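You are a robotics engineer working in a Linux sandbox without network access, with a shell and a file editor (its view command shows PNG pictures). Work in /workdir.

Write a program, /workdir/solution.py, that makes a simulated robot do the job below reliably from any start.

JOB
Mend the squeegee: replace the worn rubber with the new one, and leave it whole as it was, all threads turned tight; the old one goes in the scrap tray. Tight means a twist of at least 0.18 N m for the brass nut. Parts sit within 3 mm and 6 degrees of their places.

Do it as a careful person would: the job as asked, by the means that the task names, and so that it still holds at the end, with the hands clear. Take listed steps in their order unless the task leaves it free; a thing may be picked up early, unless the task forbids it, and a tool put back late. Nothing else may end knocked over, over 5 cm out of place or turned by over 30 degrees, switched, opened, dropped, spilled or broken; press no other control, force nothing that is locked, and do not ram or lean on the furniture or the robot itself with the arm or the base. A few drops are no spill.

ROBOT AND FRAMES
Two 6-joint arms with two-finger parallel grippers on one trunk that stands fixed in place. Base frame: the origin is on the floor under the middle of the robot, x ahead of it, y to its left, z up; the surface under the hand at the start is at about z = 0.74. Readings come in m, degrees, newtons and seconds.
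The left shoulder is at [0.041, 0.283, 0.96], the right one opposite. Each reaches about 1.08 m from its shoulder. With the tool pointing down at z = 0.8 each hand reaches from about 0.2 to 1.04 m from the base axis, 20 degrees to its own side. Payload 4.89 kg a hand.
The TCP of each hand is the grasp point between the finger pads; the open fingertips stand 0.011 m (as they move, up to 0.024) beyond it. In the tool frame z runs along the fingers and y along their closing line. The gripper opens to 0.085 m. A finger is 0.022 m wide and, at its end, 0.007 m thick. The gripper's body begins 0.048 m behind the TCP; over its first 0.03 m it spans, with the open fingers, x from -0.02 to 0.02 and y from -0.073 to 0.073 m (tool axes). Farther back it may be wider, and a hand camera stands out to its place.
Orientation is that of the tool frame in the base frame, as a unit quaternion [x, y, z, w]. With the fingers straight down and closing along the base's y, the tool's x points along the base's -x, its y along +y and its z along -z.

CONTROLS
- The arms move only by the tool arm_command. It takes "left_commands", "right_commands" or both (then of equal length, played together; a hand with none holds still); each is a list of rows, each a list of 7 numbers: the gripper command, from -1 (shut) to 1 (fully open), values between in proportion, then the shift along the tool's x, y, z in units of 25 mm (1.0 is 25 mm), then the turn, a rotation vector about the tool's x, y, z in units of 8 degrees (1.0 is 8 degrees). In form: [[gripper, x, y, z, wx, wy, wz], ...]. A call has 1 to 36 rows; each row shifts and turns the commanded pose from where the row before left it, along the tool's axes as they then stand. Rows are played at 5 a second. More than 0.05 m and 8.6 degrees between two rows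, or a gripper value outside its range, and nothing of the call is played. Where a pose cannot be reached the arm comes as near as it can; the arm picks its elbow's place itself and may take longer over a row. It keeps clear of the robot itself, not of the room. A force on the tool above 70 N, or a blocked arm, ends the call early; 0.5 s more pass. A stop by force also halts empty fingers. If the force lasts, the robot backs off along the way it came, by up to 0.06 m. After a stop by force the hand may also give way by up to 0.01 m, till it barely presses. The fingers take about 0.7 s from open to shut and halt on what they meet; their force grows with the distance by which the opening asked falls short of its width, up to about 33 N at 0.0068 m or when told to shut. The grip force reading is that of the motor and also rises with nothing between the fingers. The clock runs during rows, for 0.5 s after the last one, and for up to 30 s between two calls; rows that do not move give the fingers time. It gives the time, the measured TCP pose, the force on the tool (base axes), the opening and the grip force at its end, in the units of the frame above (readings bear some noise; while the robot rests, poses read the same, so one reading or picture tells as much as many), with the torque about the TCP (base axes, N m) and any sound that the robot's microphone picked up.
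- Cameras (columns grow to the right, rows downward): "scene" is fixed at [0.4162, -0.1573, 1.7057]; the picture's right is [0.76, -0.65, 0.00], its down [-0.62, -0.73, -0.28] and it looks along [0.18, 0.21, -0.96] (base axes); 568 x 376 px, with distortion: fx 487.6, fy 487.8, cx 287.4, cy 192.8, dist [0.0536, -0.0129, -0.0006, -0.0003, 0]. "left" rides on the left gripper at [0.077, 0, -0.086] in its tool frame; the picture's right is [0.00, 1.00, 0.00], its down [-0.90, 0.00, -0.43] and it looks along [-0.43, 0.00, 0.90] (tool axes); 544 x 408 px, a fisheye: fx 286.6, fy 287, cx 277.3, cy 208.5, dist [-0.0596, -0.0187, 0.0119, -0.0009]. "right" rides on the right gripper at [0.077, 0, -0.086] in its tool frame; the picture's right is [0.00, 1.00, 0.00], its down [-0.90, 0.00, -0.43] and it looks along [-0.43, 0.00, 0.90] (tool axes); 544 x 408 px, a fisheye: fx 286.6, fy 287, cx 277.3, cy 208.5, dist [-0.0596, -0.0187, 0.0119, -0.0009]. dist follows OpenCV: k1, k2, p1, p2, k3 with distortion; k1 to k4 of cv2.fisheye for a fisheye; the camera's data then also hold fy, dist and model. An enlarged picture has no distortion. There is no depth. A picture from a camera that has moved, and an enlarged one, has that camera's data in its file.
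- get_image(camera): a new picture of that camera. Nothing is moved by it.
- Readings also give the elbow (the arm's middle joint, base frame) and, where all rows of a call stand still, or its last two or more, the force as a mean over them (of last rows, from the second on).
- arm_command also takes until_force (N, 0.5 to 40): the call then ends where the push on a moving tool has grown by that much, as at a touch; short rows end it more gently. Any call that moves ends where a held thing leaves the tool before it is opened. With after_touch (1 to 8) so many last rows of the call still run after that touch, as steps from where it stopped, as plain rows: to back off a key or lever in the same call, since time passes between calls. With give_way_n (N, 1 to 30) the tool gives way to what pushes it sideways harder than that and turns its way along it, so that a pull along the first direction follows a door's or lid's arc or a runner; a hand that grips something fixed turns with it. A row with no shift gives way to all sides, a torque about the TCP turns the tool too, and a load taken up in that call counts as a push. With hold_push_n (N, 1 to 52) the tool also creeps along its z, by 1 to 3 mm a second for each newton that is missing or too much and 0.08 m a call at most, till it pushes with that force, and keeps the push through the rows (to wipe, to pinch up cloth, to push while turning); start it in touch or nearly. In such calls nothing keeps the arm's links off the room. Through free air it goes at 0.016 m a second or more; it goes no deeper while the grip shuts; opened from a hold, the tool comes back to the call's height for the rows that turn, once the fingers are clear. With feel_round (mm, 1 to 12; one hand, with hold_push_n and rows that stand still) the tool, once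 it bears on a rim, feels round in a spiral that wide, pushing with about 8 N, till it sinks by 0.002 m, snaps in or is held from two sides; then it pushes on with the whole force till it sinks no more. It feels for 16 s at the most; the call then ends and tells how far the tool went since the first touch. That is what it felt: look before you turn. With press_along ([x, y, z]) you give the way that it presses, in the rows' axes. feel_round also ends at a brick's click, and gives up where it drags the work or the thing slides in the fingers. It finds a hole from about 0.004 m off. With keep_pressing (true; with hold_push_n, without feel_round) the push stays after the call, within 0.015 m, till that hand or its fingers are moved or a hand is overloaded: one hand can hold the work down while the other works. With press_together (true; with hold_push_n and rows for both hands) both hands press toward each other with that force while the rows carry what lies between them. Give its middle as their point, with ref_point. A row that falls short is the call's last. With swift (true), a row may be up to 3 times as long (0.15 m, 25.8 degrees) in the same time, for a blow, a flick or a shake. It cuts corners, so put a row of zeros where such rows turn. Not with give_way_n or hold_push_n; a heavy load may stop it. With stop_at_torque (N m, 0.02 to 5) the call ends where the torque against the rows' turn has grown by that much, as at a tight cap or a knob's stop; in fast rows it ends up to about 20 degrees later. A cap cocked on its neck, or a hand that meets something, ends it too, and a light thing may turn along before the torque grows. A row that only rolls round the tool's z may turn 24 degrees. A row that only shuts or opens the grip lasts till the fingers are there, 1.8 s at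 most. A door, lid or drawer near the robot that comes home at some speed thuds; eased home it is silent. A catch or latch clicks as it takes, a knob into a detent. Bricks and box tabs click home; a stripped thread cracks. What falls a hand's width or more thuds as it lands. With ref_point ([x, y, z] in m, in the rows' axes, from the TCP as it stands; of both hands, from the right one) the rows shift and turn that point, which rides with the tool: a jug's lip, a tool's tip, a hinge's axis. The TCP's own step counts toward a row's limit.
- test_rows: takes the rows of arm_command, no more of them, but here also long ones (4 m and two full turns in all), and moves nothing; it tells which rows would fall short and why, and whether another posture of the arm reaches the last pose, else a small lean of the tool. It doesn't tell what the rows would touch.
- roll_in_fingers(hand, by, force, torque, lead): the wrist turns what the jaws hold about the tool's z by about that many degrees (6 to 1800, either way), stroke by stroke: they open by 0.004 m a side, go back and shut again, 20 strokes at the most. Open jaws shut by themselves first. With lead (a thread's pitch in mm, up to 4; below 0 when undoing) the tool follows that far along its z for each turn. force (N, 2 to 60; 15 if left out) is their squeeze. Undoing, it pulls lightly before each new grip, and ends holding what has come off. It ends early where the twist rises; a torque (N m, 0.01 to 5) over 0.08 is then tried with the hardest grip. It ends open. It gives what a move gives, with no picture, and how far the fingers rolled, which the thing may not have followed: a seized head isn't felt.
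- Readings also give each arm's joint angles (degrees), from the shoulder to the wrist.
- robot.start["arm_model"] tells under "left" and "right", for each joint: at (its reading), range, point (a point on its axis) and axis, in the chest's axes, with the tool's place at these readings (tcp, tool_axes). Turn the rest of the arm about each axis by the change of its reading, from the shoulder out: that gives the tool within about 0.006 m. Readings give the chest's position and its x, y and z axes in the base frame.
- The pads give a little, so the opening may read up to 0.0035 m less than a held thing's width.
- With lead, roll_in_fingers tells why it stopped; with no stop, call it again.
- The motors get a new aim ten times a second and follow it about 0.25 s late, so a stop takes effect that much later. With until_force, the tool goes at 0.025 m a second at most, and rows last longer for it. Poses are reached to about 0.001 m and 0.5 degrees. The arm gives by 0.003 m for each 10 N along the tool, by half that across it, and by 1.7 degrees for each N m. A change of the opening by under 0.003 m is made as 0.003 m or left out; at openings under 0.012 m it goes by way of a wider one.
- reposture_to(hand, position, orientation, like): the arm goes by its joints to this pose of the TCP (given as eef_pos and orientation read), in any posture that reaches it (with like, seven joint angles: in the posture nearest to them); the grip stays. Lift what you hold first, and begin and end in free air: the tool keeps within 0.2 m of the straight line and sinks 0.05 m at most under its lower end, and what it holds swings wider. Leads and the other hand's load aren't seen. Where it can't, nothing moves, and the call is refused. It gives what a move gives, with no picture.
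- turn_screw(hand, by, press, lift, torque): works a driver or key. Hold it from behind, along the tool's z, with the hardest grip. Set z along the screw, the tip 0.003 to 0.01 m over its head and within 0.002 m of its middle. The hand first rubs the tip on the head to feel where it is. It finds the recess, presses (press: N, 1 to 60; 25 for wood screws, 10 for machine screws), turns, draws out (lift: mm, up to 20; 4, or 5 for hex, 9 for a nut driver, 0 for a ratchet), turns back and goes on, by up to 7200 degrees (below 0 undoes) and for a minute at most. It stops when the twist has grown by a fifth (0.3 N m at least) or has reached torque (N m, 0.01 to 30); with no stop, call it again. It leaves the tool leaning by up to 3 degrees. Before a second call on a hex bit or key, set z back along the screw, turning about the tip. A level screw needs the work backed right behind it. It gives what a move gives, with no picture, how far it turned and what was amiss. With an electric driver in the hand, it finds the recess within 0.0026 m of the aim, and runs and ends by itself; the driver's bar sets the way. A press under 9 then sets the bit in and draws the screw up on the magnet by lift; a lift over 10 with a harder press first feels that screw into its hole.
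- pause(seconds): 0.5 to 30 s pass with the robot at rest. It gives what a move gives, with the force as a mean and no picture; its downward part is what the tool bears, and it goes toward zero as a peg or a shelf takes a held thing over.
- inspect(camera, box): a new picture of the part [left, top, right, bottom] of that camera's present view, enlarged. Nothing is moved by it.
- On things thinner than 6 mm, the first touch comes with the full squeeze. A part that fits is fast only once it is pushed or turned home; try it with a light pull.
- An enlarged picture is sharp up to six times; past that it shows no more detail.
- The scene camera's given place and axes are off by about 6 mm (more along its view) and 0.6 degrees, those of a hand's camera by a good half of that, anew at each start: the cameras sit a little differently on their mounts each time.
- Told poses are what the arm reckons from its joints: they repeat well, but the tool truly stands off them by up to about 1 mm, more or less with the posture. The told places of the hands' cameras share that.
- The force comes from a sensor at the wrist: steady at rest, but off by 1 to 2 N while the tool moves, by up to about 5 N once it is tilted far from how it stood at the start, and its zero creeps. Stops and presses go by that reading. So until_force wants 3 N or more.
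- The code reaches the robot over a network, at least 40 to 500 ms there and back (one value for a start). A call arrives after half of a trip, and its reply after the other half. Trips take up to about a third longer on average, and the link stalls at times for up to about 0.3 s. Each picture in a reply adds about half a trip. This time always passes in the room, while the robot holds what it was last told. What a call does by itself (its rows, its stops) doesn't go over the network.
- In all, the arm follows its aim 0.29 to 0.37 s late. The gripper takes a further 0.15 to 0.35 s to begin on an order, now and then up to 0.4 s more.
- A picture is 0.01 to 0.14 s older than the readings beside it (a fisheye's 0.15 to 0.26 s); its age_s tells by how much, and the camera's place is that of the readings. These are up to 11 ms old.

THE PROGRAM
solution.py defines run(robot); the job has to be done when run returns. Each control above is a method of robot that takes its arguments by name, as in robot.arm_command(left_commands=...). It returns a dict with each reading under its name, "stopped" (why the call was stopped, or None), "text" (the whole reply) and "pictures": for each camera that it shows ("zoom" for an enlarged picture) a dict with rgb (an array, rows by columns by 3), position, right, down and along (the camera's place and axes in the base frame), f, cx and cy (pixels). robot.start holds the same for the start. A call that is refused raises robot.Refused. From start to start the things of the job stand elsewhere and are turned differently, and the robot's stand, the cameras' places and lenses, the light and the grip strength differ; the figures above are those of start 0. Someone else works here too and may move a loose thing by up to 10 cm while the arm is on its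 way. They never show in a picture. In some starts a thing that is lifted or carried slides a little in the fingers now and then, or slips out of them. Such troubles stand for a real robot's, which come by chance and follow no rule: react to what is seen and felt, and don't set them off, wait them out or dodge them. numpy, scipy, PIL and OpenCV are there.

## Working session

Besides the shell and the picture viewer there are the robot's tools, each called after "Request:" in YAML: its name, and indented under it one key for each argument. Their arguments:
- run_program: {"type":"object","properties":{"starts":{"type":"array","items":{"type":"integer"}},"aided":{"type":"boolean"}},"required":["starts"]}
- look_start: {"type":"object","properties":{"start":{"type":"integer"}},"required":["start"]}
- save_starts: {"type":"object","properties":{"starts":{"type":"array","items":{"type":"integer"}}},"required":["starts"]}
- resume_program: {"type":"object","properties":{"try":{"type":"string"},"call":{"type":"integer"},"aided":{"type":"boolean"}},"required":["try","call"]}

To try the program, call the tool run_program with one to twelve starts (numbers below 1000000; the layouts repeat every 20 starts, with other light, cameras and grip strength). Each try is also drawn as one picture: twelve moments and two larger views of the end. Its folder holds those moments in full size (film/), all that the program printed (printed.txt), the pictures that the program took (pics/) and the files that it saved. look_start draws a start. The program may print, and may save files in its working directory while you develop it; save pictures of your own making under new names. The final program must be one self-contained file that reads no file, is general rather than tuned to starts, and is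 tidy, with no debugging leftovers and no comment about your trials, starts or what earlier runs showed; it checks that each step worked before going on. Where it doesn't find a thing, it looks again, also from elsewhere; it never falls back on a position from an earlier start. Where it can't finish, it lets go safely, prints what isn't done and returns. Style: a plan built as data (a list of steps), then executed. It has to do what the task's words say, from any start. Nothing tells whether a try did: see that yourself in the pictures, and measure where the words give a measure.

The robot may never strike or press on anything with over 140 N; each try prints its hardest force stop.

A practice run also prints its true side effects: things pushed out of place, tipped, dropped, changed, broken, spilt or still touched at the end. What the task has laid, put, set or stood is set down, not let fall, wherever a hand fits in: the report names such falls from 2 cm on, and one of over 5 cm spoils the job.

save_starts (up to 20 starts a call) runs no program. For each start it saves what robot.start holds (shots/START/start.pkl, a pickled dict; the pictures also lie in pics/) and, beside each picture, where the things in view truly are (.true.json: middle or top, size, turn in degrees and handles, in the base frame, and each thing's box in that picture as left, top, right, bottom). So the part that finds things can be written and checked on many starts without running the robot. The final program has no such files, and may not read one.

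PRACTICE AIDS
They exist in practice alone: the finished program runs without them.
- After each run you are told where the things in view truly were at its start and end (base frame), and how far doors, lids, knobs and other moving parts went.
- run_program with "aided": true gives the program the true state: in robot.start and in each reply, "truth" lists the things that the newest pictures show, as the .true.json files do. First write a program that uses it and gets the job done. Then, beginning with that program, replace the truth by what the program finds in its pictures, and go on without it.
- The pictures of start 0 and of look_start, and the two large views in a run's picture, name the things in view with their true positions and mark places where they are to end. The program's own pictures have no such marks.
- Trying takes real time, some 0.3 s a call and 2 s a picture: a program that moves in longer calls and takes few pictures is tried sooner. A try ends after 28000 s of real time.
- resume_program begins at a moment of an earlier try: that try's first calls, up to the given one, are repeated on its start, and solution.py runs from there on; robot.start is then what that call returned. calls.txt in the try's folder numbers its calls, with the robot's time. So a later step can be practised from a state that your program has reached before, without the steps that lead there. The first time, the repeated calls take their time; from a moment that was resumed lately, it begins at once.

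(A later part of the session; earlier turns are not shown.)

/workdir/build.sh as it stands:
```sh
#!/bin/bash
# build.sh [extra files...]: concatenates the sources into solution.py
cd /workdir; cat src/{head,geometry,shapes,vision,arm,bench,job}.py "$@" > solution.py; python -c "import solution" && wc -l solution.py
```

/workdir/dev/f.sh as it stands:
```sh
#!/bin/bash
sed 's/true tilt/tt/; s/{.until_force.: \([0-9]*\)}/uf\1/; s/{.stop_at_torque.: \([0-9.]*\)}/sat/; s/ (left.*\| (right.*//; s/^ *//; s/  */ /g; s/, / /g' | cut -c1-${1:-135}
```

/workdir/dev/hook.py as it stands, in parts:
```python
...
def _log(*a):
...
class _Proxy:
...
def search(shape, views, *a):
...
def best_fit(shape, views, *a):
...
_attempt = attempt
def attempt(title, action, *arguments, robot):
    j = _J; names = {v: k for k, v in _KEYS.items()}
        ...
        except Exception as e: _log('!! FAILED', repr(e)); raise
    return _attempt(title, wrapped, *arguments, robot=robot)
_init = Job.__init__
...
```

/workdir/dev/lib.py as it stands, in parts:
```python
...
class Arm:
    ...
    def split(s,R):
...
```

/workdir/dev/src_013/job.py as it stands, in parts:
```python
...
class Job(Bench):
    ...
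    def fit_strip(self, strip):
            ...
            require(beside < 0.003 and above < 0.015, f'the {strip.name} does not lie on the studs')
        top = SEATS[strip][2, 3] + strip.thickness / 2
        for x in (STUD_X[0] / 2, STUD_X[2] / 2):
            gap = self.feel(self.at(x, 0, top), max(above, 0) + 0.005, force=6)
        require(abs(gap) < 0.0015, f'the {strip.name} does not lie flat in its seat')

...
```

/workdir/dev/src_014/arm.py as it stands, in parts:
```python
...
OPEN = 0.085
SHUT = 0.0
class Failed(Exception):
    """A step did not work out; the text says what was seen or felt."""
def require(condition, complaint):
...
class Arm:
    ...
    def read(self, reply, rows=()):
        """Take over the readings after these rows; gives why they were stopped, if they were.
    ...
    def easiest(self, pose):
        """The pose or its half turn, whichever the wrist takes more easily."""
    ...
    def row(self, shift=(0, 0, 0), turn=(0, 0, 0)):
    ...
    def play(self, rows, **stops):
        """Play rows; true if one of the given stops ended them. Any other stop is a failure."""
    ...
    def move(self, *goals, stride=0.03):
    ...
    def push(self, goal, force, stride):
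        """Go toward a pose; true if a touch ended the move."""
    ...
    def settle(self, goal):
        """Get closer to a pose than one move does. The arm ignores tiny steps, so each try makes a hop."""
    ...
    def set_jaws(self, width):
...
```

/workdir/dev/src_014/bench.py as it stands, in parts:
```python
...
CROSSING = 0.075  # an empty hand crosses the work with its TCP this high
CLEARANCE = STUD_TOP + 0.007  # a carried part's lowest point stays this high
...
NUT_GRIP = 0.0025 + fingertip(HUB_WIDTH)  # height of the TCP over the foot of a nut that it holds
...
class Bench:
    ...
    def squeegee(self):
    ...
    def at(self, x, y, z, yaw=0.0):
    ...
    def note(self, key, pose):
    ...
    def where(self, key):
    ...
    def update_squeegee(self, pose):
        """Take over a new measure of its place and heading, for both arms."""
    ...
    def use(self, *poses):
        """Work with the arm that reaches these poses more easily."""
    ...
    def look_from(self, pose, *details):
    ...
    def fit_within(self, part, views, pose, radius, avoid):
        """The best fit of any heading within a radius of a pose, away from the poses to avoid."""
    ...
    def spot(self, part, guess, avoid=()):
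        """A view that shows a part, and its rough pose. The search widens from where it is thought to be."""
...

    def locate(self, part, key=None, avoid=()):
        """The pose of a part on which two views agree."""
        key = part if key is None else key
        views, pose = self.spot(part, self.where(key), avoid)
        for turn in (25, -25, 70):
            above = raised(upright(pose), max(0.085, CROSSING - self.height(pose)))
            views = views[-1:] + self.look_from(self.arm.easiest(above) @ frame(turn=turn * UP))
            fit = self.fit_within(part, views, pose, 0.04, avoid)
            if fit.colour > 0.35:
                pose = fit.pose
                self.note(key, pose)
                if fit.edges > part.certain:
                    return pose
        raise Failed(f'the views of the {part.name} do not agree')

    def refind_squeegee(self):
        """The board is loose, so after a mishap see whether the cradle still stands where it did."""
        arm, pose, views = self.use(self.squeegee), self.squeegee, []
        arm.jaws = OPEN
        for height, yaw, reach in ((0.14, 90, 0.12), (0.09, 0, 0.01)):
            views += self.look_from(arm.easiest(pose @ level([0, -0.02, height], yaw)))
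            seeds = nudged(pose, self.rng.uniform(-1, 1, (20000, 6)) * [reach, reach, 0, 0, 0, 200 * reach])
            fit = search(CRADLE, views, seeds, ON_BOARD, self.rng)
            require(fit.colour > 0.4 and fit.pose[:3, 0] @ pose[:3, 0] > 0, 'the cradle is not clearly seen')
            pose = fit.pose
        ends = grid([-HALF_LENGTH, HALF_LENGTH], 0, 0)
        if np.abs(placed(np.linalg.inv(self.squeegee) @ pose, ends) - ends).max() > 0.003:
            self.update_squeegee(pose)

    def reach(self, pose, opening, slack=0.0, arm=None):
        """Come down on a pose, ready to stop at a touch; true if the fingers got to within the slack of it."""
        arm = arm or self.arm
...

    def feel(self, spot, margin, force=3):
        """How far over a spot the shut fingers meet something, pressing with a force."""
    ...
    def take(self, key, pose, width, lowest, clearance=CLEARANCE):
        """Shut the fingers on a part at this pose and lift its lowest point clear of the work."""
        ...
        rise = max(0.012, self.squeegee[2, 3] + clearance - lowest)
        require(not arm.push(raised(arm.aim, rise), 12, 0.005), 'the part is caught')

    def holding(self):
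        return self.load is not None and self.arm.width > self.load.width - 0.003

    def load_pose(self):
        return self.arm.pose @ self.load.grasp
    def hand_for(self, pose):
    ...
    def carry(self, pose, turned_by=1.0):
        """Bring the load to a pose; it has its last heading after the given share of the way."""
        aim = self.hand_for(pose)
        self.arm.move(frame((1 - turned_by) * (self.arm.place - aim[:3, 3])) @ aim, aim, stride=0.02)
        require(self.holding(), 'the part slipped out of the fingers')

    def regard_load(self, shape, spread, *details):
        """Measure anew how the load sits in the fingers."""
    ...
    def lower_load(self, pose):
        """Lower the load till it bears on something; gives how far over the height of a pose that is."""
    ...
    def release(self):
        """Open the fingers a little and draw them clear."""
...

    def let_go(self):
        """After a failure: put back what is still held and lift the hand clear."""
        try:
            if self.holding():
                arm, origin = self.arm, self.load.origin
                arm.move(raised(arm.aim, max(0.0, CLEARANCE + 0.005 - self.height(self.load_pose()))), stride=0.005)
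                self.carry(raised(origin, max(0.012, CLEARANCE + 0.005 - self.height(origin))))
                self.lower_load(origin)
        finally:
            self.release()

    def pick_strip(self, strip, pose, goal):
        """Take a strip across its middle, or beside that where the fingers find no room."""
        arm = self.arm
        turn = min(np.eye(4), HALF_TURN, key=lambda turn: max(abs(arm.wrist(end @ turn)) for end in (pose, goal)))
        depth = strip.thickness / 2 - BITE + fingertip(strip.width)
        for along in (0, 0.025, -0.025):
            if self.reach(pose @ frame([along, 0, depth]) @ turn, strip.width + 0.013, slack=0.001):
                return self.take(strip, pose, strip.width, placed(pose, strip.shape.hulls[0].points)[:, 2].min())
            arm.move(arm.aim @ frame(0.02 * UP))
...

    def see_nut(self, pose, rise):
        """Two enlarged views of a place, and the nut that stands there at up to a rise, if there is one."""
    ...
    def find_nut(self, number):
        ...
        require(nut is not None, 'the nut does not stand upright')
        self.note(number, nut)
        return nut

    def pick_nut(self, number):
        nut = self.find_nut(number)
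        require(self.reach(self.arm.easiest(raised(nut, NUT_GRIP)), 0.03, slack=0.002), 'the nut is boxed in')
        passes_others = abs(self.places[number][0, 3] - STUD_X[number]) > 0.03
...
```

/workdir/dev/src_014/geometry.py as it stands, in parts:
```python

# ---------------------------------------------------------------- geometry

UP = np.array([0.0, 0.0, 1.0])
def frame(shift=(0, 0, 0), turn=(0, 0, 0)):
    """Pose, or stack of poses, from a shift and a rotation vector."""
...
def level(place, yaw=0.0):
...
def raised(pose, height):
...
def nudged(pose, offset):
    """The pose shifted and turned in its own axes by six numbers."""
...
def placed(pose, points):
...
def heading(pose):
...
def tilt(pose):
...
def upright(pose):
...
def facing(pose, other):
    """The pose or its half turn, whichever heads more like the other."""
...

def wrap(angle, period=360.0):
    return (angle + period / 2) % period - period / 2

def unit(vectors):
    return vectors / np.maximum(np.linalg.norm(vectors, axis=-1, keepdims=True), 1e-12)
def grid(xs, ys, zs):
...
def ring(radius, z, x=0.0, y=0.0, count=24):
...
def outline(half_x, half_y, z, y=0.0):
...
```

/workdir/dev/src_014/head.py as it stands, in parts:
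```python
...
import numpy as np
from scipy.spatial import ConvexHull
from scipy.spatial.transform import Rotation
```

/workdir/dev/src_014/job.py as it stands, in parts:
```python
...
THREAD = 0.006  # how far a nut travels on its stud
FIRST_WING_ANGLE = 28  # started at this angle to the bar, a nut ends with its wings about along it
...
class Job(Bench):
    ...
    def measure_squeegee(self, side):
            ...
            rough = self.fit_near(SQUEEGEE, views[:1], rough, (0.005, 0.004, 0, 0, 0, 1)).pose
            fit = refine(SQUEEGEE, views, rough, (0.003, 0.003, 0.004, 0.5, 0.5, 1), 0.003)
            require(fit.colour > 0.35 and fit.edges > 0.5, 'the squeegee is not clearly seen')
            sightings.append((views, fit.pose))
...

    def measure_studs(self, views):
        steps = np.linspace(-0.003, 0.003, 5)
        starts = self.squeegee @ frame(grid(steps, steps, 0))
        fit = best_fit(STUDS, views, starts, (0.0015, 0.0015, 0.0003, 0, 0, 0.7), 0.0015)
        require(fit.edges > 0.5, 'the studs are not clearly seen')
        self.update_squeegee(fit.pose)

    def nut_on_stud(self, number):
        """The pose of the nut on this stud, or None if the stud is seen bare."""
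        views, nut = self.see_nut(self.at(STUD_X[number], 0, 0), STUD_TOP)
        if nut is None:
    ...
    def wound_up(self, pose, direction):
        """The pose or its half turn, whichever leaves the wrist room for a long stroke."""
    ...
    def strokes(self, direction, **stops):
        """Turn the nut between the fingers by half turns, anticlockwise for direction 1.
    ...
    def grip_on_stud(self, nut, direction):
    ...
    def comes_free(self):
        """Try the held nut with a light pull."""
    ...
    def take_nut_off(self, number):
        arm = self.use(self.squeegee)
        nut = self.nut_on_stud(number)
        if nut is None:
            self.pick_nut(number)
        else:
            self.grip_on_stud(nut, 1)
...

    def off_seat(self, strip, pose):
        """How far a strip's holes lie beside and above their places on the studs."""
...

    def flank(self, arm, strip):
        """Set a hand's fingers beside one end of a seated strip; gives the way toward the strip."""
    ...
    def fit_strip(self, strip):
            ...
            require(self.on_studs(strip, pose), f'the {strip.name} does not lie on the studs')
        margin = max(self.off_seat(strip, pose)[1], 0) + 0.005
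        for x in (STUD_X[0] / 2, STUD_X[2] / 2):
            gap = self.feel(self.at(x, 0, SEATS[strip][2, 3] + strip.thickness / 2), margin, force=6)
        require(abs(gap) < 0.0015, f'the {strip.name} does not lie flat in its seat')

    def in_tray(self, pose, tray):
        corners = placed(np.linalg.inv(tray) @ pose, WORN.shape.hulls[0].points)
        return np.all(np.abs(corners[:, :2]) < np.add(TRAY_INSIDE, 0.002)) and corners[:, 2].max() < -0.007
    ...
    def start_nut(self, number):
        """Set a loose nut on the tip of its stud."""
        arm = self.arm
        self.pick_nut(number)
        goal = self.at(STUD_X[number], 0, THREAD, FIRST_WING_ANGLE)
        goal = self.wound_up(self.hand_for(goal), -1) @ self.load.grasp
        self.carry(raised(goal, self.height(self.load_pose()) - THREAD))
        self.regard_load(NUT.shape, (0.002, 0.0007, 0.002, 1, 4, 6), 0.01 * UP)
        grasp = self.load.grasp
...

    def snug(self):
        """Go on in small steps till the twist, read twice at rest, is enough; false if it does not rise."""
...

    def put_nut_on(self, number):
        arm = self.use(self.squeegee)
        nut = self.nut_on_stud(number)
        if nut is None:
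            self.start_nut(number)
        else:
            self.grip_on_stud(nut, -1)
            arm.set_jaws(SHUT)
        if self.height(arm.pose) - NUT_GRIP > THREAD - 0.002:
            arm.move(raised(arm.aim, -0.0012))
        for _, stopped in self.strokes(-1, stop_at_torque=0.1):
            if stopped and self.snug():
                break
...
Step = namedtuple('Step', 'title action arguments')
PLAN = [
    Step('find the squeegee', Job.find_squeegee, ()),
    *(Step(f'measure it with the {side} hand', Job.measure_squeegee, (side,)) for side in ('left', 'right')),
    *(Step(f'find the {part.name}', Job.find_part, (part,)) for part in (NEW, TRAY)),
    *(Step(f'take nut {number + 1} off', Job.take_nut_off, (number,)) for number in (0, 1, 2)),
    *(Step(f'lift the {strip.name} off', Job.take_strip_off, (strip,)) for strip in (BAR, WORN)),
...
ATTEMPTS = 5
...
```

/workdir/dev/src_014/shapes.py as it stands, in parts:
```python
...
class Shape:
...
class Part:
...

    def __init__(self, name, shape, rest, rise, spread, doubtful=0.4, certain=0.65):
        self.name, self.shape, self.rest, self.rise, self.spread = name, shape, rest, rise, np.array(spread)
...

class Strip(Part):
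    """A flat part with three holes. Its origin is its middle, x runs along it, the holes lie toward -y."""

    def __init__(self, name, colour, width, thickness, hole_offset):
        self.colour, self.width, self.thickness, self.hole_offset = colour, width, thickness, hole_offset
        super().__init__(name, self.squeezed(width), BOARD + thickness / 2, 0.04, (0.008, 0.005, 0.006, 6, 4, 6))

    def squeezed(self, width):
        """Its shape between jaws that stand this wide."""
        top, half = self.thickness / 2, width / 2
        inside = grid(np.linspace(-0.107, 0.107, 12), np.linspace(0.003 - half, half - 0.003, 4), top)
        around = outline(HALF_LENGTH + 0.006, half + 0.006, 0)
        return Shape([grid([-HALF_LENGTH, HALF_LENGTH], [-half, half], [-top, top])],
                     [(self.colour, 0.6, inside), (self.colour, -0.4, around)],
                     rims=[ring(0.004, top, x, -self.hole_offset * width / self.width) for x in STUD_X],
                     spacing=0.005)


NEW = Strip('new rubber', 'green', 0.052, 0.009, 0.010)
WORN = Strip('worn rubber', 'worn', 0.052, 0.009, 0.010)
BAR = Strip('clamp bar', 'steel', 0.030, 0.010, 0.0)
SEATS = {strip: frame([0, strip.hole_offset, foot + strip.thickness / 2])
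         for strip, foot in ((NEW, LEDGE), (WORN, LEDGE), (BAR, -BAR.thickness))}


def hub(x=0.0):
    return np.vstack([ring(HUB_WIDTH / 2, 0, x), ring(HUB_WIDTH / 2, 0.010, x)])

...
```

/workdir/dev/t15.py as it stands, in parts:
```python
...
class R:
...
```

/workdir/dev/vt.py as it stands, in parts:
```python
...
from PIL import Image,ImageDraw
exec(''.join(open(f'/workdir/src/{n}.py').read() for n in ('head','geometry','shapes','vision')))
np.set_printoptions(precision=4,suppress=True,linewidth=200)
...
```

```bash
cd /workdir && python - <<'E'
import re
def sub(f,a,b):
    s=open(f).read(); assert s.count(a)==1,(f,a,s.count(a)); open(f,'w').write(s.replace(a,b))
s=open('src/shapes.py').read()
a=s.index('class Strip(Part):'); b=s.index('SEATS = ')
s=s[:a]+'''class Strip(Part):
    """A flat part with three holes. Its origin is its middle, x runs along it, the holes lie toward -y.

    The sides of a shiny strip mirror what is round it, so only its top face is matched.
    """

    def __init__(self, name, colour, width, thickness, hole_radius, hole_offset=0.0, shiny=False):
        self.colour, self.width, self.thickness, self.shiny = colour, width, thickness, shiny
        self.hole_radius, self.hole_offset = hole_radius, hole_offset
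        self.corners = grid([-HALF_LENGTH, HALF_LENGTH], [-width / 2, width / 2], [-thickness / 2, thickness / 2])
        super().__init__(name, self.squeezed(width), BOARD + thickness / 2, 0.04, (0.008, 0.005, 0.006, 6, 4, 6))

    def squeezed(self, width):
        """Its shape between jaws that stand this wide."""
        top, half = self.thickness / 2, width / 2
        inside = grid(np.linspace(-0.107, 0.107, 12), np.linspace(0.003 - half, half - 0.003, 4), top)
        around = outline(HALF_LENGTH + 0.006, half + 0.006, 0)
        return Shape([grid([-HALF_LENGTH, HALF_LENGTH], [-half, half], [top - 0.0001 if self.shiny else -top, top])],
                     [(self.colour, 0.6, inside), (self.colour, -0.4, around)],
                     rims=[ring(self.hole_radius, top, x, -self.hole_offset * width / self.width) for x in STUD_X],
                     spacing=0.005)


NEW = Strip('new rubber', 'green', 0.052, 0.009, 0.004, hole_offset=0.010)
WORN = Strip('worn rubber', 'worn', 0.052, 0.009, 0.004, hole_offset=0.010)
BAR = Strip('clamp bar', 'steel', 0.030, 0.010, 0.0035, shiny=True)
'''+s[b:]
s=s.replace("doubtful=0.4, certain=0.65","doubtful=0.4, certain=0.6")
open('src/shapes.py','w').write(s)
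sub('src/bench.py','strip.shape.hulls[0].points','strip.corners')
sub('src/job.py','WORN.shape.hulls[0].points','WORN.corners')
E
cat > dev/t20.py <<'E'
exec(open('/workdir/dev/vt.py').read())
import re
BOX=Strip('clamp bar','steel',.03,.01,.004)
for d in sorted(glob.glob('runs/014_start*')):
    run=os.path.basename(d)
    for l in open(d+'/log.txt'):
        m=re.match(r'\s+refine clamp bar v\[(\d+), \d+, \d+\] \[(.*?)\] y(\S+)',l)
        if not m: continue
        v,p=loadv(run,int(m[1])); t=tr(p['truth'],'clamp bar')[0]
        start=level(np.array(m[2].split(),float),float(m[3]))@frame([.001,.0003,.0005]); out=[]
        for S in (BOX,BAR):
            f=refine(S.squeezed(p['w']),v,start,(0.004, 0.001, 0.002, 1.5, 2, 0.7)); out+=[round(f.edges,2),((f.pose[:3,3]-t['centre'])*1e3).round(1),round(wrap(heading(f.pose)-t['yaw'],180),1),round(tilt(f.pose),1),'|']
        print(run,*out,t['tilt'])
E
python dev/t20.py
```

```text
014_start0 1.0 [-0.   0.7  0.6] 0.2 0.2 | 0.99 [0.  0.6 0.9] 0.2 0.2 | 0
014_start10 0.98 [ 0.1  0.1 -0.6] -0.0 0.5 | 0.91 [ 0.1 -0.3 -1.1] -0.0 0.4 | 4
014_start11 0.95 [-0.2 -0.5 -1.7] -0.0 1.1 | 0.9 [-0.2 -0.6 -1.8] 0.0 0.4 | 6
014_start2 0.97 [ 0.2 -0.4 -1.8] 0.1 1.8 | 0.9 [ 0.3 -0.7 -2.2] 0.2 0.6 | 6
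014_start3 0.96 [ 0.2 -0.7  0.8] 0.0 0.8 | 0.95 [ 0.2 -0.8  0.7] 0.1 0.6 | 2
014_start5 0.96 [ 0.4  0.4 -1.9] -0.3 0.8 | 0.93 [ 0.4  0.2 -2.1] -0.3 0.3 | 6
014_start6 0.98 [-0.5 -0.   0.4] -0.4 0.6 | 0.98 [-0.5 -0.1  0.4] -0.4 0.3 | 2
014_start7 0.96 [-0.1  0.8 -0.5] -0.3 0.3 | 0.97 [-0.1  0.4 -0.3] -0.3 0.1 | 0
014_start8 0.98 [ 0.6 -0.2 -0.7] 0.8 0.2 | 0.94 [ 0.6 -0.5 -0.9] 0.8 0.4 | 0
```

```bash
cd /workdir && cat > dev/ed.py <<'E'
def sub(f,a,b):
    f='/workdir/src/'+f+'.py'; s=open(f).read(); assert s.count(a)==1,(f,a,s.count(a)); open(f,'w').write(s.replace(a,b))
def between(f,a,b,new):
    f='/workdir/src/'+f+'.py'; s=open(f).read(); i=s.index(a); j=s.index(b,i) if b else len(s); open(f,'w').write(s[:i]+new+s[j:])
E
python - <<'E'
exec(open('dev/ed.py').read())
between('geometry','def wrap(','def unit(','''def gap_between(pose, other, points):
    """How far these points of a thing move at most when it goes from one pose to the other."""
    return np.linalg.norm(placed(pose, points) - placed(other, points), axis=1).max()


def wrap(angle, period=360.0):
    return (angle + period / 2) % period - period / 2


''')
between('bench','    def locate(','    def reach(','''    def locate(self, part, key=None, avoid=()):
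        """The pose of a part that fits two views well, or three fairly well."""
        key = part if key is None else key
        views, pose = self.spot(part, self.where(key), avoid)
        for count, turn in enumerate((25, -25, 70, -70)):
            above = raised(upright(pose), max(0.085, CROSSING - self.height(pose)))
            views = views[-1:] + self.look_from(self.arm.easiest(above) @ frame(turn=turn * UP))
            fit = self.fit_within(part, views, pose, 0.04, avoid)
            if fit.colour > 0.35:
                repeated = count > 0 and gap_between(pose, fit.pose, part.shape.points) < 0.003
                pose = fit.pose
                self.note(key, pose)
                if fit.edges > (part.doubtful if repeated else part.certain):
                    return pose
        raise Failed(f'the views of the {part.name} do not agree')

    def refind_squeegee(self):
        """The board is loose, so after a mishap see whether the cradle still stands where it did."""
        arm, pose, views = self.use(self.squeegee), self.squeegee, []
        arm.jaws = OPEN
        for height, yaw, reach in ((0.14, 90, 0.12), (0.09, 0, 0.01)):
            views += self.look_from(arm.easiest(pose @ level([0, -0.02, height], yaw)))
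            seeds = nudged(pose, self.rng.uniform(-1, 1, (20000, 6)) * [reach, reach, 0, 0, 0, 200 * reach])
            fit = search(CRADLE, views, seeds, ON_BOARD, self.rng)
            require(fit.colour > 0.4 and fit.pose[:3, 0] @ pose[:3, 0] > 0, 'the cradle is not clearly seen')
            pose = fit.pose
        unmoved = refine(CRADLE, views, self.squeegee, ON_BOARD / 4, 0.002)
        if fit.edges > unmoved.edges + 0.05 and gap_between(self.squeegee, pose, CRADLE.points) > 0.003:
            self.update_squeegee(pose)

''')
sub('bench','''        require(not arm.push(raised(arm.aim, rise), 12, 0.005), 'the part is caught')

    def holding(self):
        return self.load is not None and self.arm.width > self.load.width - 0.003
''','''        require(not arm.push(raised(arm.aim, rise), 12, 0.005), 'the part is caught')
        self.check_hold()

    def check_hold(self):
        require(self.arm.width > self.load.width - 0.003, 'the part has slipped in the fingers')
''')
sub('bench','''stride=0.02)
        require(self.holding(), 'the part slipped out of the fingers')
''','''stride=0.02)
        self.check_hold()
''')
sub('bench','''0.001)
        require(self.holding(), 'the part slipped out of the fingers')
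''','''0.001)
        self.check_hold()
''')
between('bench','    def let_go(','    def pick_strip(','''    def let_go(self):
        """After a failure: put back what is still held and lift the hand clear."""
        arm = self.arm
        try:
            if self.load:
                arm.set_jaws(SHUT)
            if self.load and arm.width > 0.002:
                sunk = 0.01 * (arm.width < self.load.width - 0.003)  # a nut that slides out hangs by its wings
                self.load = self.load._replace(grasp=raised(self.load.grasp, -sunk), width=arm.width)
                origin = self.load.origin
                arm.move(raised(arm.aim, max(0.0, CLEARANCE + 0.005 - self.height(self.load_pose()))), stride=0.005)
                self.carry(raised(origin, max(0.012, CLEARANCE + 0.005 - self.height(origin))))
                self.lower_load(origin)
        finally:
            self.release()

''')
between('job','    def measure_studs(','    def nut_on_stud(','''    def measure_studs(self, views):
        for steps in (np.linspace(-0.003, 0.003, 5), np.linspace(-0.009, 0.009, 11)):
            starts = self.squeegee @ frame(grid(steps, steps, 0))
            fit = best_fit(STUDS, views, starts, (0.0015, 0.0015, 0.0003, 0, 0, 0.7), 0.0015)
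            if fit.edges > 0.7:
                break
        require(fit.edges > 0.5, 'the studs are not clearly seen')
        self.update_squeegee(fit.pose)

''')
sub('job','''            fit = refine(SQUEEGEE, views, rough, (0.003, 0.003, 0.004, 0.5, 0.5, 1), 0.003)
''','''            starts = rough @ frame(grid(np.linspace(-0.008, 0.008, 5), 0, 0))
            fit = best_fit(SQUEEGEE, views, starts, (0.003, 0.003, 0.004, 0.5, 0.5, 1), 0.003)
''')
between('job','    def off_seat(','    def flank(','''    def holes(self, strip, pose):
        """The lower ends of a strip's outer holes, in the squeegee's axes."""
        ends = grid([STUD_X[0], STUD_X[2]], -strip.hole_offset, -strip.thickness / 2)
        return placed(np.linalg.inv(self.squeegee) @ pose, ends)

    def on_studs(self, strip, pose):
        x, y, z = self.holes(strip, pose).T
        return np.hypot(np.abs(x) - STUD_X[2], y).max() < 0.004 and z.max() < STUD_TOP - 0.004

''')
sub('job','''        margin = max(self.off_seat(strip, pose)[1], 0) + 0.005
        for x in (STUD_X[0] / 2, STUD_X[2] / 2):
            gap = self.feel(self.at(x, 0, SEATS[strip][2, 3] + strip.thickness / 2), margin, force=6)
''','''        top = SEATS[strip][2, 3] + strip.thickness / 2
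        for x, _, z in sorted(self.holes(strip, pose), key=lambda hole: -hole[2]):
            gap = self.feel(self.at(x / 2, 0, top), max(z + strip.thickness - top, 0) + 0.005, force=6)
''')
between('job','def attempt(',None,'''def attempt(robot, title, action, *arguments):
    """Run an action; true if it worked, else it says why not."""
    try:
        action(*arguments)
    except (Failed, robot.Refused) as failure:
        print(f'{title}: {failure}')
        return False
    return True


def run(robot):
    job = Job(robot)
    for index, step in enumerate(PLAN):
        for _ in range(ATTEMPTS):
            if attempt(robot, step.title, step.action, job, *step.arguments):
                break
            attempt(robot, 'let go and look again', job.recover)
        else:
            print('Not done:', '; '.join(left.title for left in PLAN[index:]))
            break
    else:
        print('Done: the squeegee has its new rubber, its nuts are tight and the worn rubber is in the tray.')
    attempt(robot, 'withdraw', job.withdraw)
''')
E
sed -i 's/def attempt(title, action, \*arguments, robot):/def attempt(robot, title, action, *arguments):/; s/return _attempt(title, wrapped, \*arguments, robot=robot)/return _attempt(robot, title, wrapped, *arguments)/' dev/hook.py
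grep -n "^  *refine clamp bar\|search handle" runs/014_start0/log.txt | bash dev/f.sh | head -20; grep -h "best handle" runs/014*/log.txt | grep -o "edg [0-9.]*" | sort | head -12
```

```text
8: refine clamp bar v[2 2] [ 0.6287 -0.0403 0.7741] y-90.0 t0.3 col 0.67 edg 0.64 ERR [-0.3 -0.3 -4.9] yaw 0.0 tt 0
11: refine clamp bar v[3 3] [ 0.6294 -0.0397 0.7743] y-90.0 t0.1 col 0.81 edg 0.69 ERR [ 0.4 0.3 -4.7] yaw 0.0 tt 0
14: refine clamp bar v[4 4] [ 0.6292 -0.0408 0.7736] y-90.0 t0.6 col 0.70 edg 0.76 ERR [ 0.2 -0.8 -5.4] yaw -0.0 tt 0
17: refine clamp bar v[5 5] [ 0.6281 -0.0399 0.7743] y-90.0 t0.0 col 0.80 edg 0.73 ERR [-0.9 0.1 -4.7] yaw 0.0 tt 0
28: refine clamp bar v[6 6] [ 0.6321 -0.0383 0.7764] y-89.6 t0.5 col 0.73 edg 0.68 ERR [ 3.2 1.7 -2.6] yaw 0.4 tt 0
31: refine clamp bar v[7 7] [ 0.6288 -0.0372 0.7759] y-89.6 t0.2 col 0.90 edg 0.78 ERR [-0.2 2.8 -3.1] yaw 0.4 tt 0
34: refine clamp bar v[8 8] [ 0.6323 -0.0383 0.7758] y-89.6 t0.7 col 0.69 edg 0.83 ERR [ 3.3 1.7 -3.2] yaw 0.4 tt 0
37: refine clamp bar v[9 9] [ 0.631 -0.0416 0.7765] y-89.6 t0.1 col 0.79 edg 0.76 ERR [ 2. -1.6 -2.5] yaw 0.4 tt 0
192: refine clamp bar v[24] [ 0.631 -0.0382 0.7748] y-89.7 t0.0 col 0.97 edg 0.59 ERR [1. 0.8 0.8] yaw 0.3 tt 0
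195: refine clamp bar v[24 25] [ 0.6309 -0.0382 0.7751] y-89.7 t0.0 col 0.97 edg 0.59 ERR [0.9 0.8 1.1] yaw 0.3 tt 0
198: refine clamp bar v[25 26] [ 0.6307 -0.0385 0.7742] y90.3 t0.0 col 0.95 edg 0.57 ERR [0.7 0.5 0.2] yaw 0.3 tt 0
234: refine clamp bar v[27] [ 0.707 -0.0376 0.7551] y90.4 t0.0 col 0.94 edg 0.50 ERR [ 1. 1.4 -1.9] yaw 0.4 tt 0
237: refine clamp bar v[27 28] [ 0.7066 -0.0391 0.7568] y-89.5 t0.0 col 0.94 edg 0.54 ERR [ 0.6 -0.1 -0.2] yaw 0.5 tt 0
240: refine clamp bar v[28 29] [ 0.7067 -0.039 0.7569] y-89.5 t0.0 col 0.92 edg 0.58 ERR [ 0.7 -0. -0.1] yaw 0.5 tt 0
243: refine clamp bar v[29 30] [ 0.7065 -0.0389 0.7574] y90.5 t0.0 col 0.93 edg 0.64 ERR [0.5 0.1 0.4] yaw 0.5 tt 0
248: search handle v[31] [ 0.6302 -0.0332 0.7787] y-89.6 t0.0 col 0.77 edg 0.59 ERR [ 0.2 5.6 -0.3] yaw 0.4 tt 0
250: search handle v[31 32] [ 0.6301 -0.0403 0.7787] y-89.7 t0.0 col 0.77 edg 0.60 ERR [ 0.1 -1.4 -0.3] yaw 0.3 tt 0
254: refine clamp bar v[33] [ 0.7069 -0.0384 0.7564] y-89.5 t0.0 col 0.94 edg 0.46 ERR [ 0.9 0.6 -0.6] yaw 0.5 tt 0
257: refine clamp bar v[33 34] [ 0.7065 -0.0391 0.7577] y-89.5 t0.0 col 0.95 edg 0.55 ERR [ 0.5 -0.1 0.7] yaw 0.5 tt 0
260: refine clamp bar v[34 35] [ 0.7062 -0.039 0.7568] y90.5 t0.0 col 0.93 edg 0.60 ERR [ 0.2 -0. -0.2] yaw 0.5 tt 0
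edg 0.38
edg 0.84
edg 0.85
edg 0.88
edg 0.88
edg 0.88
edg 0.88
edg 0.91
edg 0.92
edg 0.92
edg 0.93
edg 0.93
```

```bash
cd /workdir && python - <<'E'
exec(open('dev/ed.py').read())
sub('head','from scipy.spatial import ConvexHull\n','from scipy.spatial import ConvexHull\nfrom scipy.spatial.distance import directed_hausdorff\n')
between('geometry','def gap_between(','def wrap(','''def gap_between(pose, other, points):
    """How far the outline of a thing in one pose lies from its outline in another."""
    return directed_hausdorff(placed(pose, points), placed(other, points))[0]


''')
sub('bench','''        self.note(number, nut)
        return nut
''','''        nut = raised(nut, BOARD - self.height(nut)) if abs(self.height(nut) - BOARD) < 0.003 else nut
        self.note(number, nut)
        return nut
''')
sub('bench','NUT_GRIP)), 0.03, slack','NUT_GRIP)), 0.026, slack')
between('job','        self.regard_load(NUT.shape','    def snug(','''        picked = self.load.grasp
        self.regard_load(NUT.shape, (0.002, 0.0007, 0.002, 1, 4, 6), 0.01 * UP)
        seen = self.load.grasp
        require(gap_between(picked, seen, hub()) < 0.0025 and tilt(seen) < 5, 'the nut has slid in the fingers')
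        self.load = self.load._replace(grasp=raised(upright(seen), picked[2, 3] - seen[2, 3]))
        arm.settle(self.hand_for(raised(goal, CLEARANCE - THREAD)))
        if 0.001 < self.lower_load(goal) < 0.005:
            arm.play([arm.row()] * 3, hold_push_n=6, feel_round=3)
        require(abs(self.height(self.load_pose()) - THREAD) < 0.0015, 'the nut does not go onto the stud')
        self.note(number, goal)
        self.load = None

''')
sub('job','''        if self.height(arm.pose) - NUT_GRIP > THREAD - 0.002:
            arm.move(raised(arm.aim, -0.0012))
''','''        if self.height(arm.pose) - NUT_GRIP > THREAD - 0.002:
            arm.move(raised(arm.aim, -0.001))
''')
E
ls runs/014_start3/ | grep state | tr '\n' ' '; cat > dev/e5.py <<'E'

_STATE = STATE_TEXT
def _trial(job, number, dx, dy, mode):
    arm = job.use(job.squeegee)
    if not job.load:
        job.nut_on_stud(number); job.pick_nut(number)
        goal = job.at(STUD_X[number], 0, THREAD, FIRST_WING_ANGLE)
        job.goal = job.wound_up(job.hand_for(goal), -1) @ job.load.grasp
        job.carry(raised(job.goal, job.height(job.load_pose()) - THREAD))
        picked = job.load.grasp
        job.regard_load(NUT.shape, (0.002, 0.0007, 0.002, 1, 4, 6), 0.01 * UP)
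        seen = job.load.grasp
        job.load = job.load._replace(grasp=raised(upright(seen), picked[2, 3] - seen[2, 3]))
    goal = frame([dx, dy, 0]) @ job.goal
    arm.settle(job.hand_for(raised(goal, CLEARANCE - THREAD)))
    g = job.lower_load(goal)
    if g > .001:
        if mode == 'feel': r = arm.robot.arm_command(**{arm.side + '_commands': [arm.row()] * 3}, hold_push_n=6, feel_round=3)
        else: r = arm.robot.arm_command(**{arm.side + '_commands': [arm.row()] * 6}, hold_push_n=8)
        arm.read(r); _log(r['text'][-600:])
    _log('TRIAL', mode, dx, dy, 'gap', round(g * 1e3, 1), '->', round((job.height(job.load_pose()) - THREAD) * 1e3, 1), 'xy', (job.load_pose() - job.goal)[:2, 3] * 1e3)
    arm.push(job.hand_for(raised(goal, CLEARANCE - THREAD)), 6, .003)
def run(robot):
    global _P
    _P = _Proxy(robot); job = Job(_P)
    for mode, dx, dy in [('feel', .001, 0), ('press', .001, 0), ('feel', 0, .0015), ('press', 0, .0015), ('feel', -.0025, 0), ('feel', 0, -.0025), ('feel', 0, 0)]:
        attempt(_P, 'trial', _trial, job, 2, dx, dy, mode)
E
cat > dev/mk.sh <<'E'
#!/bin/bash
# mk.sh run call [extra.py] : dev build that resumes from that state
cd /workdir; st=$(cat runs/$1/state$(printf %04d $2).txt)
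echo "
_STATE = $st" > /tmp/st.py
if [ -n "$3" ]; then grep -v STATE_TEXT $3 >> /tmp/st.py; fi
./build.sh dev/hook.py /tmp/st.py
E
chmod +x dev/mk.sh; dev/mk.sh 014_start3 498 dev/e5.py
```

```text
state0000.txt state0003.txt state0020.txt state0037.txt state0039.txt state0043.txt state0092.txt state0142.txt state0192.txt state0225.txt state0258.txt state0288.txt state0323.txt state0362.txt state0431.txt state0498.txt state0525.txt state0535.txt state0599.txt 1331 solution.py
```

Request:
resume_program:
  try: "014_start3"
  call: 498
  aided: true

```text
start 3: the program ran to its end; ended at 1327 s after 60 calls; force stops 0; side effects: sq nut2 is still touched; picture: runs/015_start3/film.png
truly, at the start (base frame, m): new rubber middle [0.631, -0.155, 0.764], turned 0.0 degrees; clamp bar middle [0.629, 0.06, 0.774], turned -90.0 degrees; brass nut middle [0.629, 0.135, 0.789], turned -90.0 degrees; brass nut middle [0.629, 0.06, 0.789], turned -90.0 degrees; brass nut middle [0.629, -0.015, 0.789], turned -90.0 degrees; worn rubber middle [0.639, 0.06, 0.764], turned -90.0 degrees; scrap top [0.631, 0.3, 0.756], turned -90.0 degrees; scrap tray middle [0.631, 0.3, 0.766], turned -90.0 degrees; number two stencil middle [0.396, 0.45, 0.748], turned -94.0 degrees; squeegee handle middle [0.605, 0.06, 0.77], turned -90.0 degrees; mending board middle [0.631, 0.06, 0.752], turned -90.0 degrees
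truly, at the end (base frame, m): new rubber middle [0.639, 0.059, 0.764], turned -90.0 degrees; clamp bar middle [0.629, 0.059, 0.774], turned -90.0 degrees; brass nut middle [0.63, 0.134, 0.789], turned -21.0 degrees; brass nut middle [0.629, 0.059, 0.789], turned -134.0 degrees; brass nut middle [0.629, -0.016, 0.806], turned 116.0 degrees; worn rubber middle [0.63, 0.299, 0.76], turned 0.0 degrees; scrap top [0.631, 0.3, 0.756], turned -90.0 degrees; squeegee handle middle [0.605, 0.059, 0.77], turned -90.0 degrees; mending board middle [0.631, 0.06, 0.752], turned -90.0 degrees; squeegee leaflet middle [0.891, 0.06, 0.873], turned -92.0 degrees; scrap tray middle [0.631, 0.3, 0.766], turned -90.0 degrees; red t-shirt middle [0.46, -0.637, 0.766], its own corners (two of the hem, then the upper outer ends) [[0.452, -0.655, 0.741], [0.511, -0.621, 0.741], [0.547, -0.599, 0.745], [0.387, -0.703, 0.741]], the middle of its top edge [0.575, -0.637, 0.741], 24% lying open
```

```bash
cd /workdir && cat runs/015_start3/log.txt | grep -v "^left\|^right\|^chest\|^time" | bash dev/f.sh 230 | tail -75
```

```text
search brass nut v[3 4] [ 0.5218 -0.0156 0.7514] y69.4 t0.0 col 0.98 edg 0.94 ERR [-0.2 -0.6 -0.6] yaw 0.4 tt 0
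.13 1217s l n3 [ 0.5215 -0.0152 0.8546] y-110.4 t0.5 w 0.0259 f [0.4 1.0 0.4] tz 0.02 
.14 1221s l n16 [ 0.5221 -0.0156 0.7921] y-110.4 t0.0 w 0.0259 f [0.1 0.5 1.1] tz 0.04 uf4 
.15 1223s l n5 [ 0.5219 -0.0157 0.7795] y-110.9 t0.0 w 0.0259 f [0.7 0.3 1.4] tz 0.04 uf4 
.16 1225s l n1 [ 0.5218 -0.0157 0.7796] y-110.9 t0.0 w 0.0141 f [0.8 0.2 1.2] tz 0.03 
.17 1228s l n9 [ 0.5216 -0.0158 0.8234] y-110.9 t0.0 w 0.0141 f [0.4 -0.1 -0.2] tz 0.02 uf12 
.18 1235s l n32 [ 0.6295 -0.0148 0.823 ] y116.9 t0.2 w 0.0141 f [0.2 0.3 0.1] tz 0.03 
refine brass nut v[5 5] [ 0.629 -0.0149 0.795 ] y-62.9 t1.7 col 0.59 edg 0.92 ERR [0. 0.4 0. ] yaw 0.1 tt 0
.21 1237s l n3 [ 0.6298 -0.0158 0.8232] y117.3 t0.3 w 0.0141 f [0.1 0.1 0.3] tz 0.04 
.22 1239s l n2 [ 0.6302 -0.0156 0.8175] y117.3 t0.4 w 0.0141 f [0.4 0.1 0.6] tz 0.03 uf4 
.23 1240s l n13 [ 0.6303 -0.0156 0.8157] y117.5 t0.3 w 0.0141 f [0.8 0.2 1.3] tz 0.04 uf3 STOP6
.24 1248s l n3 [ 0.6284 -0.0155 0.8126] y117.5 t0.4 w 0.0141 f [0.4 0.0 1.2] tz 0.04 {'hold_push_n': 6 'feel_round': 3} STOP3
: [-0.6 0.2 0.8]
the left tool went since the first touch: [-0.0022 0.0001 -0.0033]
stopped in row 3
TRIAL feel 0.001 0 gap 3.1 -> -0.0 xy [-0.4969 0.2148]
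.25 1250s l n4 [ 0.6293 -0.0161 0.8232] y117.5 t0.5 w 0.0141 f [0.3 -0.2 0.0] tz 0.02 uf6 
== trial (call 25 1250s)
.26 1252s l n3 [ 0.6302 -0.0157 0.8231] y117.5 t0.3 w 0.0141 f [0.4 0.5 -0.1] tz 0.03 
.27 1253s l n2 [ 0.6304 -0.0157 0.8183] y117.1 t0.1 w 0.0141 f [1.2 0.7 0.7] tz 0.05 uf4 
.28 1255s l n13 [ 0.6305 -0.0157 0.8156] y117.1 t0.1 w 0.0141 f [0.7 0.1 0.6] tz 0.04 uf3 STOP6
.29 1257s l n6 [ 0.6307 -0.0158 0.8156] y117.1 t0.1 w 0.0141 f [-0.5 0.9 6.5] tz 0.04 {'hold_push_n': 8} 
: [26.6 41.5 0.0 82.7 124.2 89.9 143.6]
TRIAL press 0.001 0 gap 3.0 -> 3.0 xy [ 1.6054 -0.0905]
.30 1259s l n3 [ 0.6298 -0.0162 0.8198] y117.1 t0.1 w 0.0141 f [0.5 0.8 0.1] tz 0.02 uf6 
== trial (call 30 1259s)
.31 1260s l n3 [ 0.6289 -0.0143 0.8227] y117.6 t0.1 w 0.0141 f [0.4 0.4 -0.3] tz 0.02 
.32 1262s l n2 [ 0.6291 -0.0142 0.8177] y117.6 t0.2 w 0.0141 f [0.6 0.3 0.2] tz 0.03 uf4 
.33 1263s l n13 [ 0.6289 -0.0143 0.8153] y117.6 t0.2 w 0.0141 f [0.0 -0.3 1.1] tz 0.03 uf3 STOP6
.34 1269s l n3 [ 0.6281 -0.0143 0.8126] y117.7 t0.3 w 0.0141 f [1.3 -0.1 1.3] tz 0.04 {'hold_push_n': 6 'feel_round': 3} STOP3
rce: [-0.6 0.4 0.7]
the left tool went since the first touch: [-0.0009 0.0001 -0.0028]
stopped in row 3
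TRIAL feel 0 0.0015 gap 2.7 -> -0.0 xy [-0.8622 1.5169]
.35 1271s l n4 [ 0.6284 -0.0143 0.8237] y117.2 t0.3 w 0.0141 f [0.5 0.7 -0.1] tz 0.03 uf6 
== trial (call 35 1271s)
.36 1272s l n3 [ 0.6294 -0.014 0.8238] y117.2 t0.3 w 0.0141 f [0.2 0.9 -0.2] tz 0.04 
.37 1274s l n4 [ 0.6285 -0.0143 0.8232] y117.2 t0.3 w 0.0141 f [0.9 0.7 0.4] tz 0.03 
.38 1276s l n4 [ 0.6293 -0.0139 0.823 ] y117.2 t0.3 w 0.0141 f [0.3 0.2 0.8] tz 0.04 
.39 1278s l n4 [ 0.6285 -0.0145 0.8235] y117.2 t0.3 w 0.0141 f [0.4 0.5 0.5] tz 0.05 
.40 1280s l n4 [ 0.6295 -0.0141 0.8231] y117.7 t0.3 w 0.0141 f [0.2 -0.3 0.6] tz 0.02 
.41 1281s l n2 [ 0.6295 -0.014 0.8179] y117.2 t0.5 w 0.0141 f [1.1 0.9 0.4] tz 0.03 uf4 
.42 1283s l n13 [ 0.6292 -0.0142 0.8157] y117.3 t0.4 w 0.0141 f [0.3 0.2 1.2] tz 0.04 uf3 STOP5
.43 1285s l n6 [ 0.6288 -0.0143 0.8152] y117.3 t0.4 w 0.0141 f [-1.6 1.2 7.0] tz 0.03 {'hold_push_n': 8} 
gles: [26.5 41.2 0.0 83.5 124.9 89.9 143.8]
TRIAL press 0 0.0015 gap 3.1 -> 2.6 xy [-0.154 1.3221]
.44 1286s l n3 [ 0.6289 -0.0144 0.8203] y117.3 t0.3 w 0.0141 f [0.6 0.3 0.6] tz 0.03 uf6 
== trial (call 44 1286s)
.45 1288s l n3 [ 0.6273 -0.0161 0.8228] y117.3 t0.3 w 0.0141 f [0.7 0.6 -0.1] tz 0.03 
.46 1290s l n4 [ 0.6268 -0.0155 0.8232] y117.3 t0.3 w 0.0141 f [1.0 0.7 0.5] tz 0.05 
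.47 1291s l n2 [ 0.6267 -0.0154 0.8171] y117.3 t0.5 w 0.0141 f [0.4 0.3 0.5] tz 0.05 uf4 
.48 1293s l n13 [ 0.6268 -0.0154 0.8159] y117.3 t0.5 w 0.0141 f [0.4 0.2 1.5] tz 0.05 uf3 STOP5
.49 1301s l n3 [ 0.628 -0.0142 0.8126] y117.3 t0.7 w 0.0141 f [1.3 -0.8 1.8] tz 0.06 {'hold_push_n': 6 'feel_round': 3} STOP3
e: [-0.9 0.3 0.9]
the left tool went since the first touch: [0.0011 0.0012 -0.0034]
stopped in row 3
TRIAL feel -0.0025 0 gap 3.3 -> 0.0 xy [-1.0212 1.2063]
.50 1303s l n4 [ 0.6262 -0.016 0.8233] y117.3 t0.3 w 0.0141 f [0.6 0.5 0.2] tz 0.03 uf6 
== trial (call 50 1303s)
.51 1304s l n3 [ 0.6293 -0.0179 0.8231] y117.3 t0.3 w 0.0141 f [0.5 0.9 0.0] tz 0.03 
.52 1306s l n4 [ 0.6294 -0.0182 0.8239] y117.3 t0.5 w 0.0141 f [0.1 -0.2 0.6] tz 0.03 
.53 1307s l n3 [ 0.629 -0.018 0.817] y117.3 t0.0 w 0.0141 f [0.2 0.6 0.4] tz 0.03 uf4 
.54 1309s l n13 [ 0.6289 -0.0181 0.8157] y117.3 t0.0 w 0.0141 f [0.4 0.6 1.4] tz 0.04 uf3 STOP5
.55 1319s l n3 [ 0.6301 -0.016 0.8125] y117.9 t0.7 w 0.0141 f [0.9 -0.4 1.1] tz 0.02 {'hold_push_n': 6 'feel_round': 3} STOP3
.6 0.8 0.7]
the left tool went since the first touch: [0.0011 0.0021 -0.0033]
stopped in row 3
TRIAL feel 0 -0.0025 gap 3.1 -> -0.1 xy [ 0.7527 -0.0802]
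.56 1320s l n4 [ 0.6295 -0.016 0.8138] y117.8 t0.8 w 0.0141 f [0.5 0.0 1.0] tz 0.04 uf6 STOP4
== trial (call 56 1320s)
.57 1322s l n3 [ 0.6292 -0.0159 0.8229] y116.8 t0.7 w 0.0141 f [0.3 -0.2 -0.3] tz 0.03 
.58 1323s l n2 [ 0.6293 -0.0156 0.8178] y117.3 t0.5 w 0.0141 f [0.4 0.4 0.4] tz 0.03 uf4 
.59 1325s l n13 [ 0.6294 -0.0157 0.8121] y117.3 t0.3 w 0.0141 f [0.2 -0.6 1.0] tz 0.04 uf3 STOP8
TRIAL feel 0 0 gap -0.5 -> -0.5 xy [ 0.3707 -0.0962]
.60 1327s l n4 [ 0.629 -0.0161 0.8238] y117.3 t0.5 w 0.0141 f [0.2 0.2 0.1] tz 0.03 uf6 
```

```bash
cd /workdir && python - <<'E'
exec(open('dev/ed.py').read())
sub('job','''        """Set a loose nut on its stud and press it past the stud's tip."""
''' if 0 else '''        """Set a loose nut on the tip of its stud."""
        arm = self.arm
        self.pick_nut(number)
''','''        """Set a loose nut on its stud, feeling round till it sinks over the tip."""
        arm = self.use(self.squeegee)
        if self.nut_on_stud(number) is not None:
            return
        self.pick_nut(number)
''')
sub('job','''        goal = self.wound_up(self.hand_for(goal), -1) @ self.load.grasp
''','''        goal = arm.easiest(self.hand_for(goal)) @ self.load.grasp
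''')
sub('job','''        self.note(number, goal)
        self.load = None
''','''        self.release()
''')
between('job','    def put_nut_on(','        for _, stopped in self.strokes(-1','''    def put_nut_on(self, number):
        arm = self.use(self.squeegee)
        nut = self.nut_on_stud(number)
        if nut is None:
            self.start_nut(number)
            nut = self.nut_on_stud(number)
        require(nut is not None, 'the nut does not stay on the stud')
        self.grip_on_stud(nut, -1)
        if self.height(nut) > THREAD - 0.002:
            arm.set_jaws(SHUT)
            arm.move(raised(arm.aim, -0.001))
''')
sub('job','''        arm = self.use(self.squeegee)
        if self.nut_on_stud(number) is not None:
            return
        self.pick_nut(number)
''','''        arm = self.arm
        self.pick_nut(number)
''')
E
cat > dev/e6.py <<'E'

def _drop(job, number):
    arm = job.use(job.squeegee)
    nut = job.nut_on_stud(number)
    job.grip_on_stud(nut, 1)
    strokes_at_top = 0
    for height, _ in job.strokes(1):
        strokes_at_top += height > THREAD - 0.0002
        if strokes_at_top > 1 and job.comes_free(): break
    nut = arm.pose @ frame(-NUT_GRIP * UP)
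    job.take(number, nut, HUB_WIDTH, nut[2, 3])
    y = _R.uniform(-.112, -.06); yaw = _R.uniform(-60, 60)
    job.carry(facing(job.at(STUD_X[number], y, job.height(job.load_pose()), yaw), job.load_pose()))
    job.load = None; arm.set_jaws(.018); arm.move(raised(arm.aim, .04)); arm.jaws = OPEN
    job.look_from(arm.easiest(job.at(0, -.05, .16)))
    _log('DROP', number, round(y, 3), round(yaw), [(placed(np.linalg.inv(job.squeegee), t['centre']).round(4).tolist(), t['yaw'], t['tilt']) for t in _P.truth if 'nut' in t['name']])
def _views(job):
    for t in [t for t in _P.truth if 'nut' in t['name'] and t['tilt'] > 20]:
        arm = job.arm; arm.jaws = OPEN; p = level(t['centre'], _R.uniform(-180, 180))
        _log('VIEWS', _P.pics + 1, t)
        job.look_from(arm.easiest(level([p[0, 3] - .05, p[1, 3], job.squeegee[2, 3] + .15], heading(job.squeegee))))
        job.look_from(arm.easiest(raised(p, CROSSING - job.height(p))))
        job.see_nut(p, .002)
_run2 = run
def run(robot):
    global _R
    _R = np.random.default_rng(int(robot.start['left_eef_pos'][0] * 1e5))
    PLAN[3:] = [Step(f'drop {n}', _drop, (n,)) for n in range(3)] + [Step('views', _views, ())]
    _run2(robot)
E
./build.sh dev/hook.py dev/e6.py
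```

```text
1332 solution.py
```

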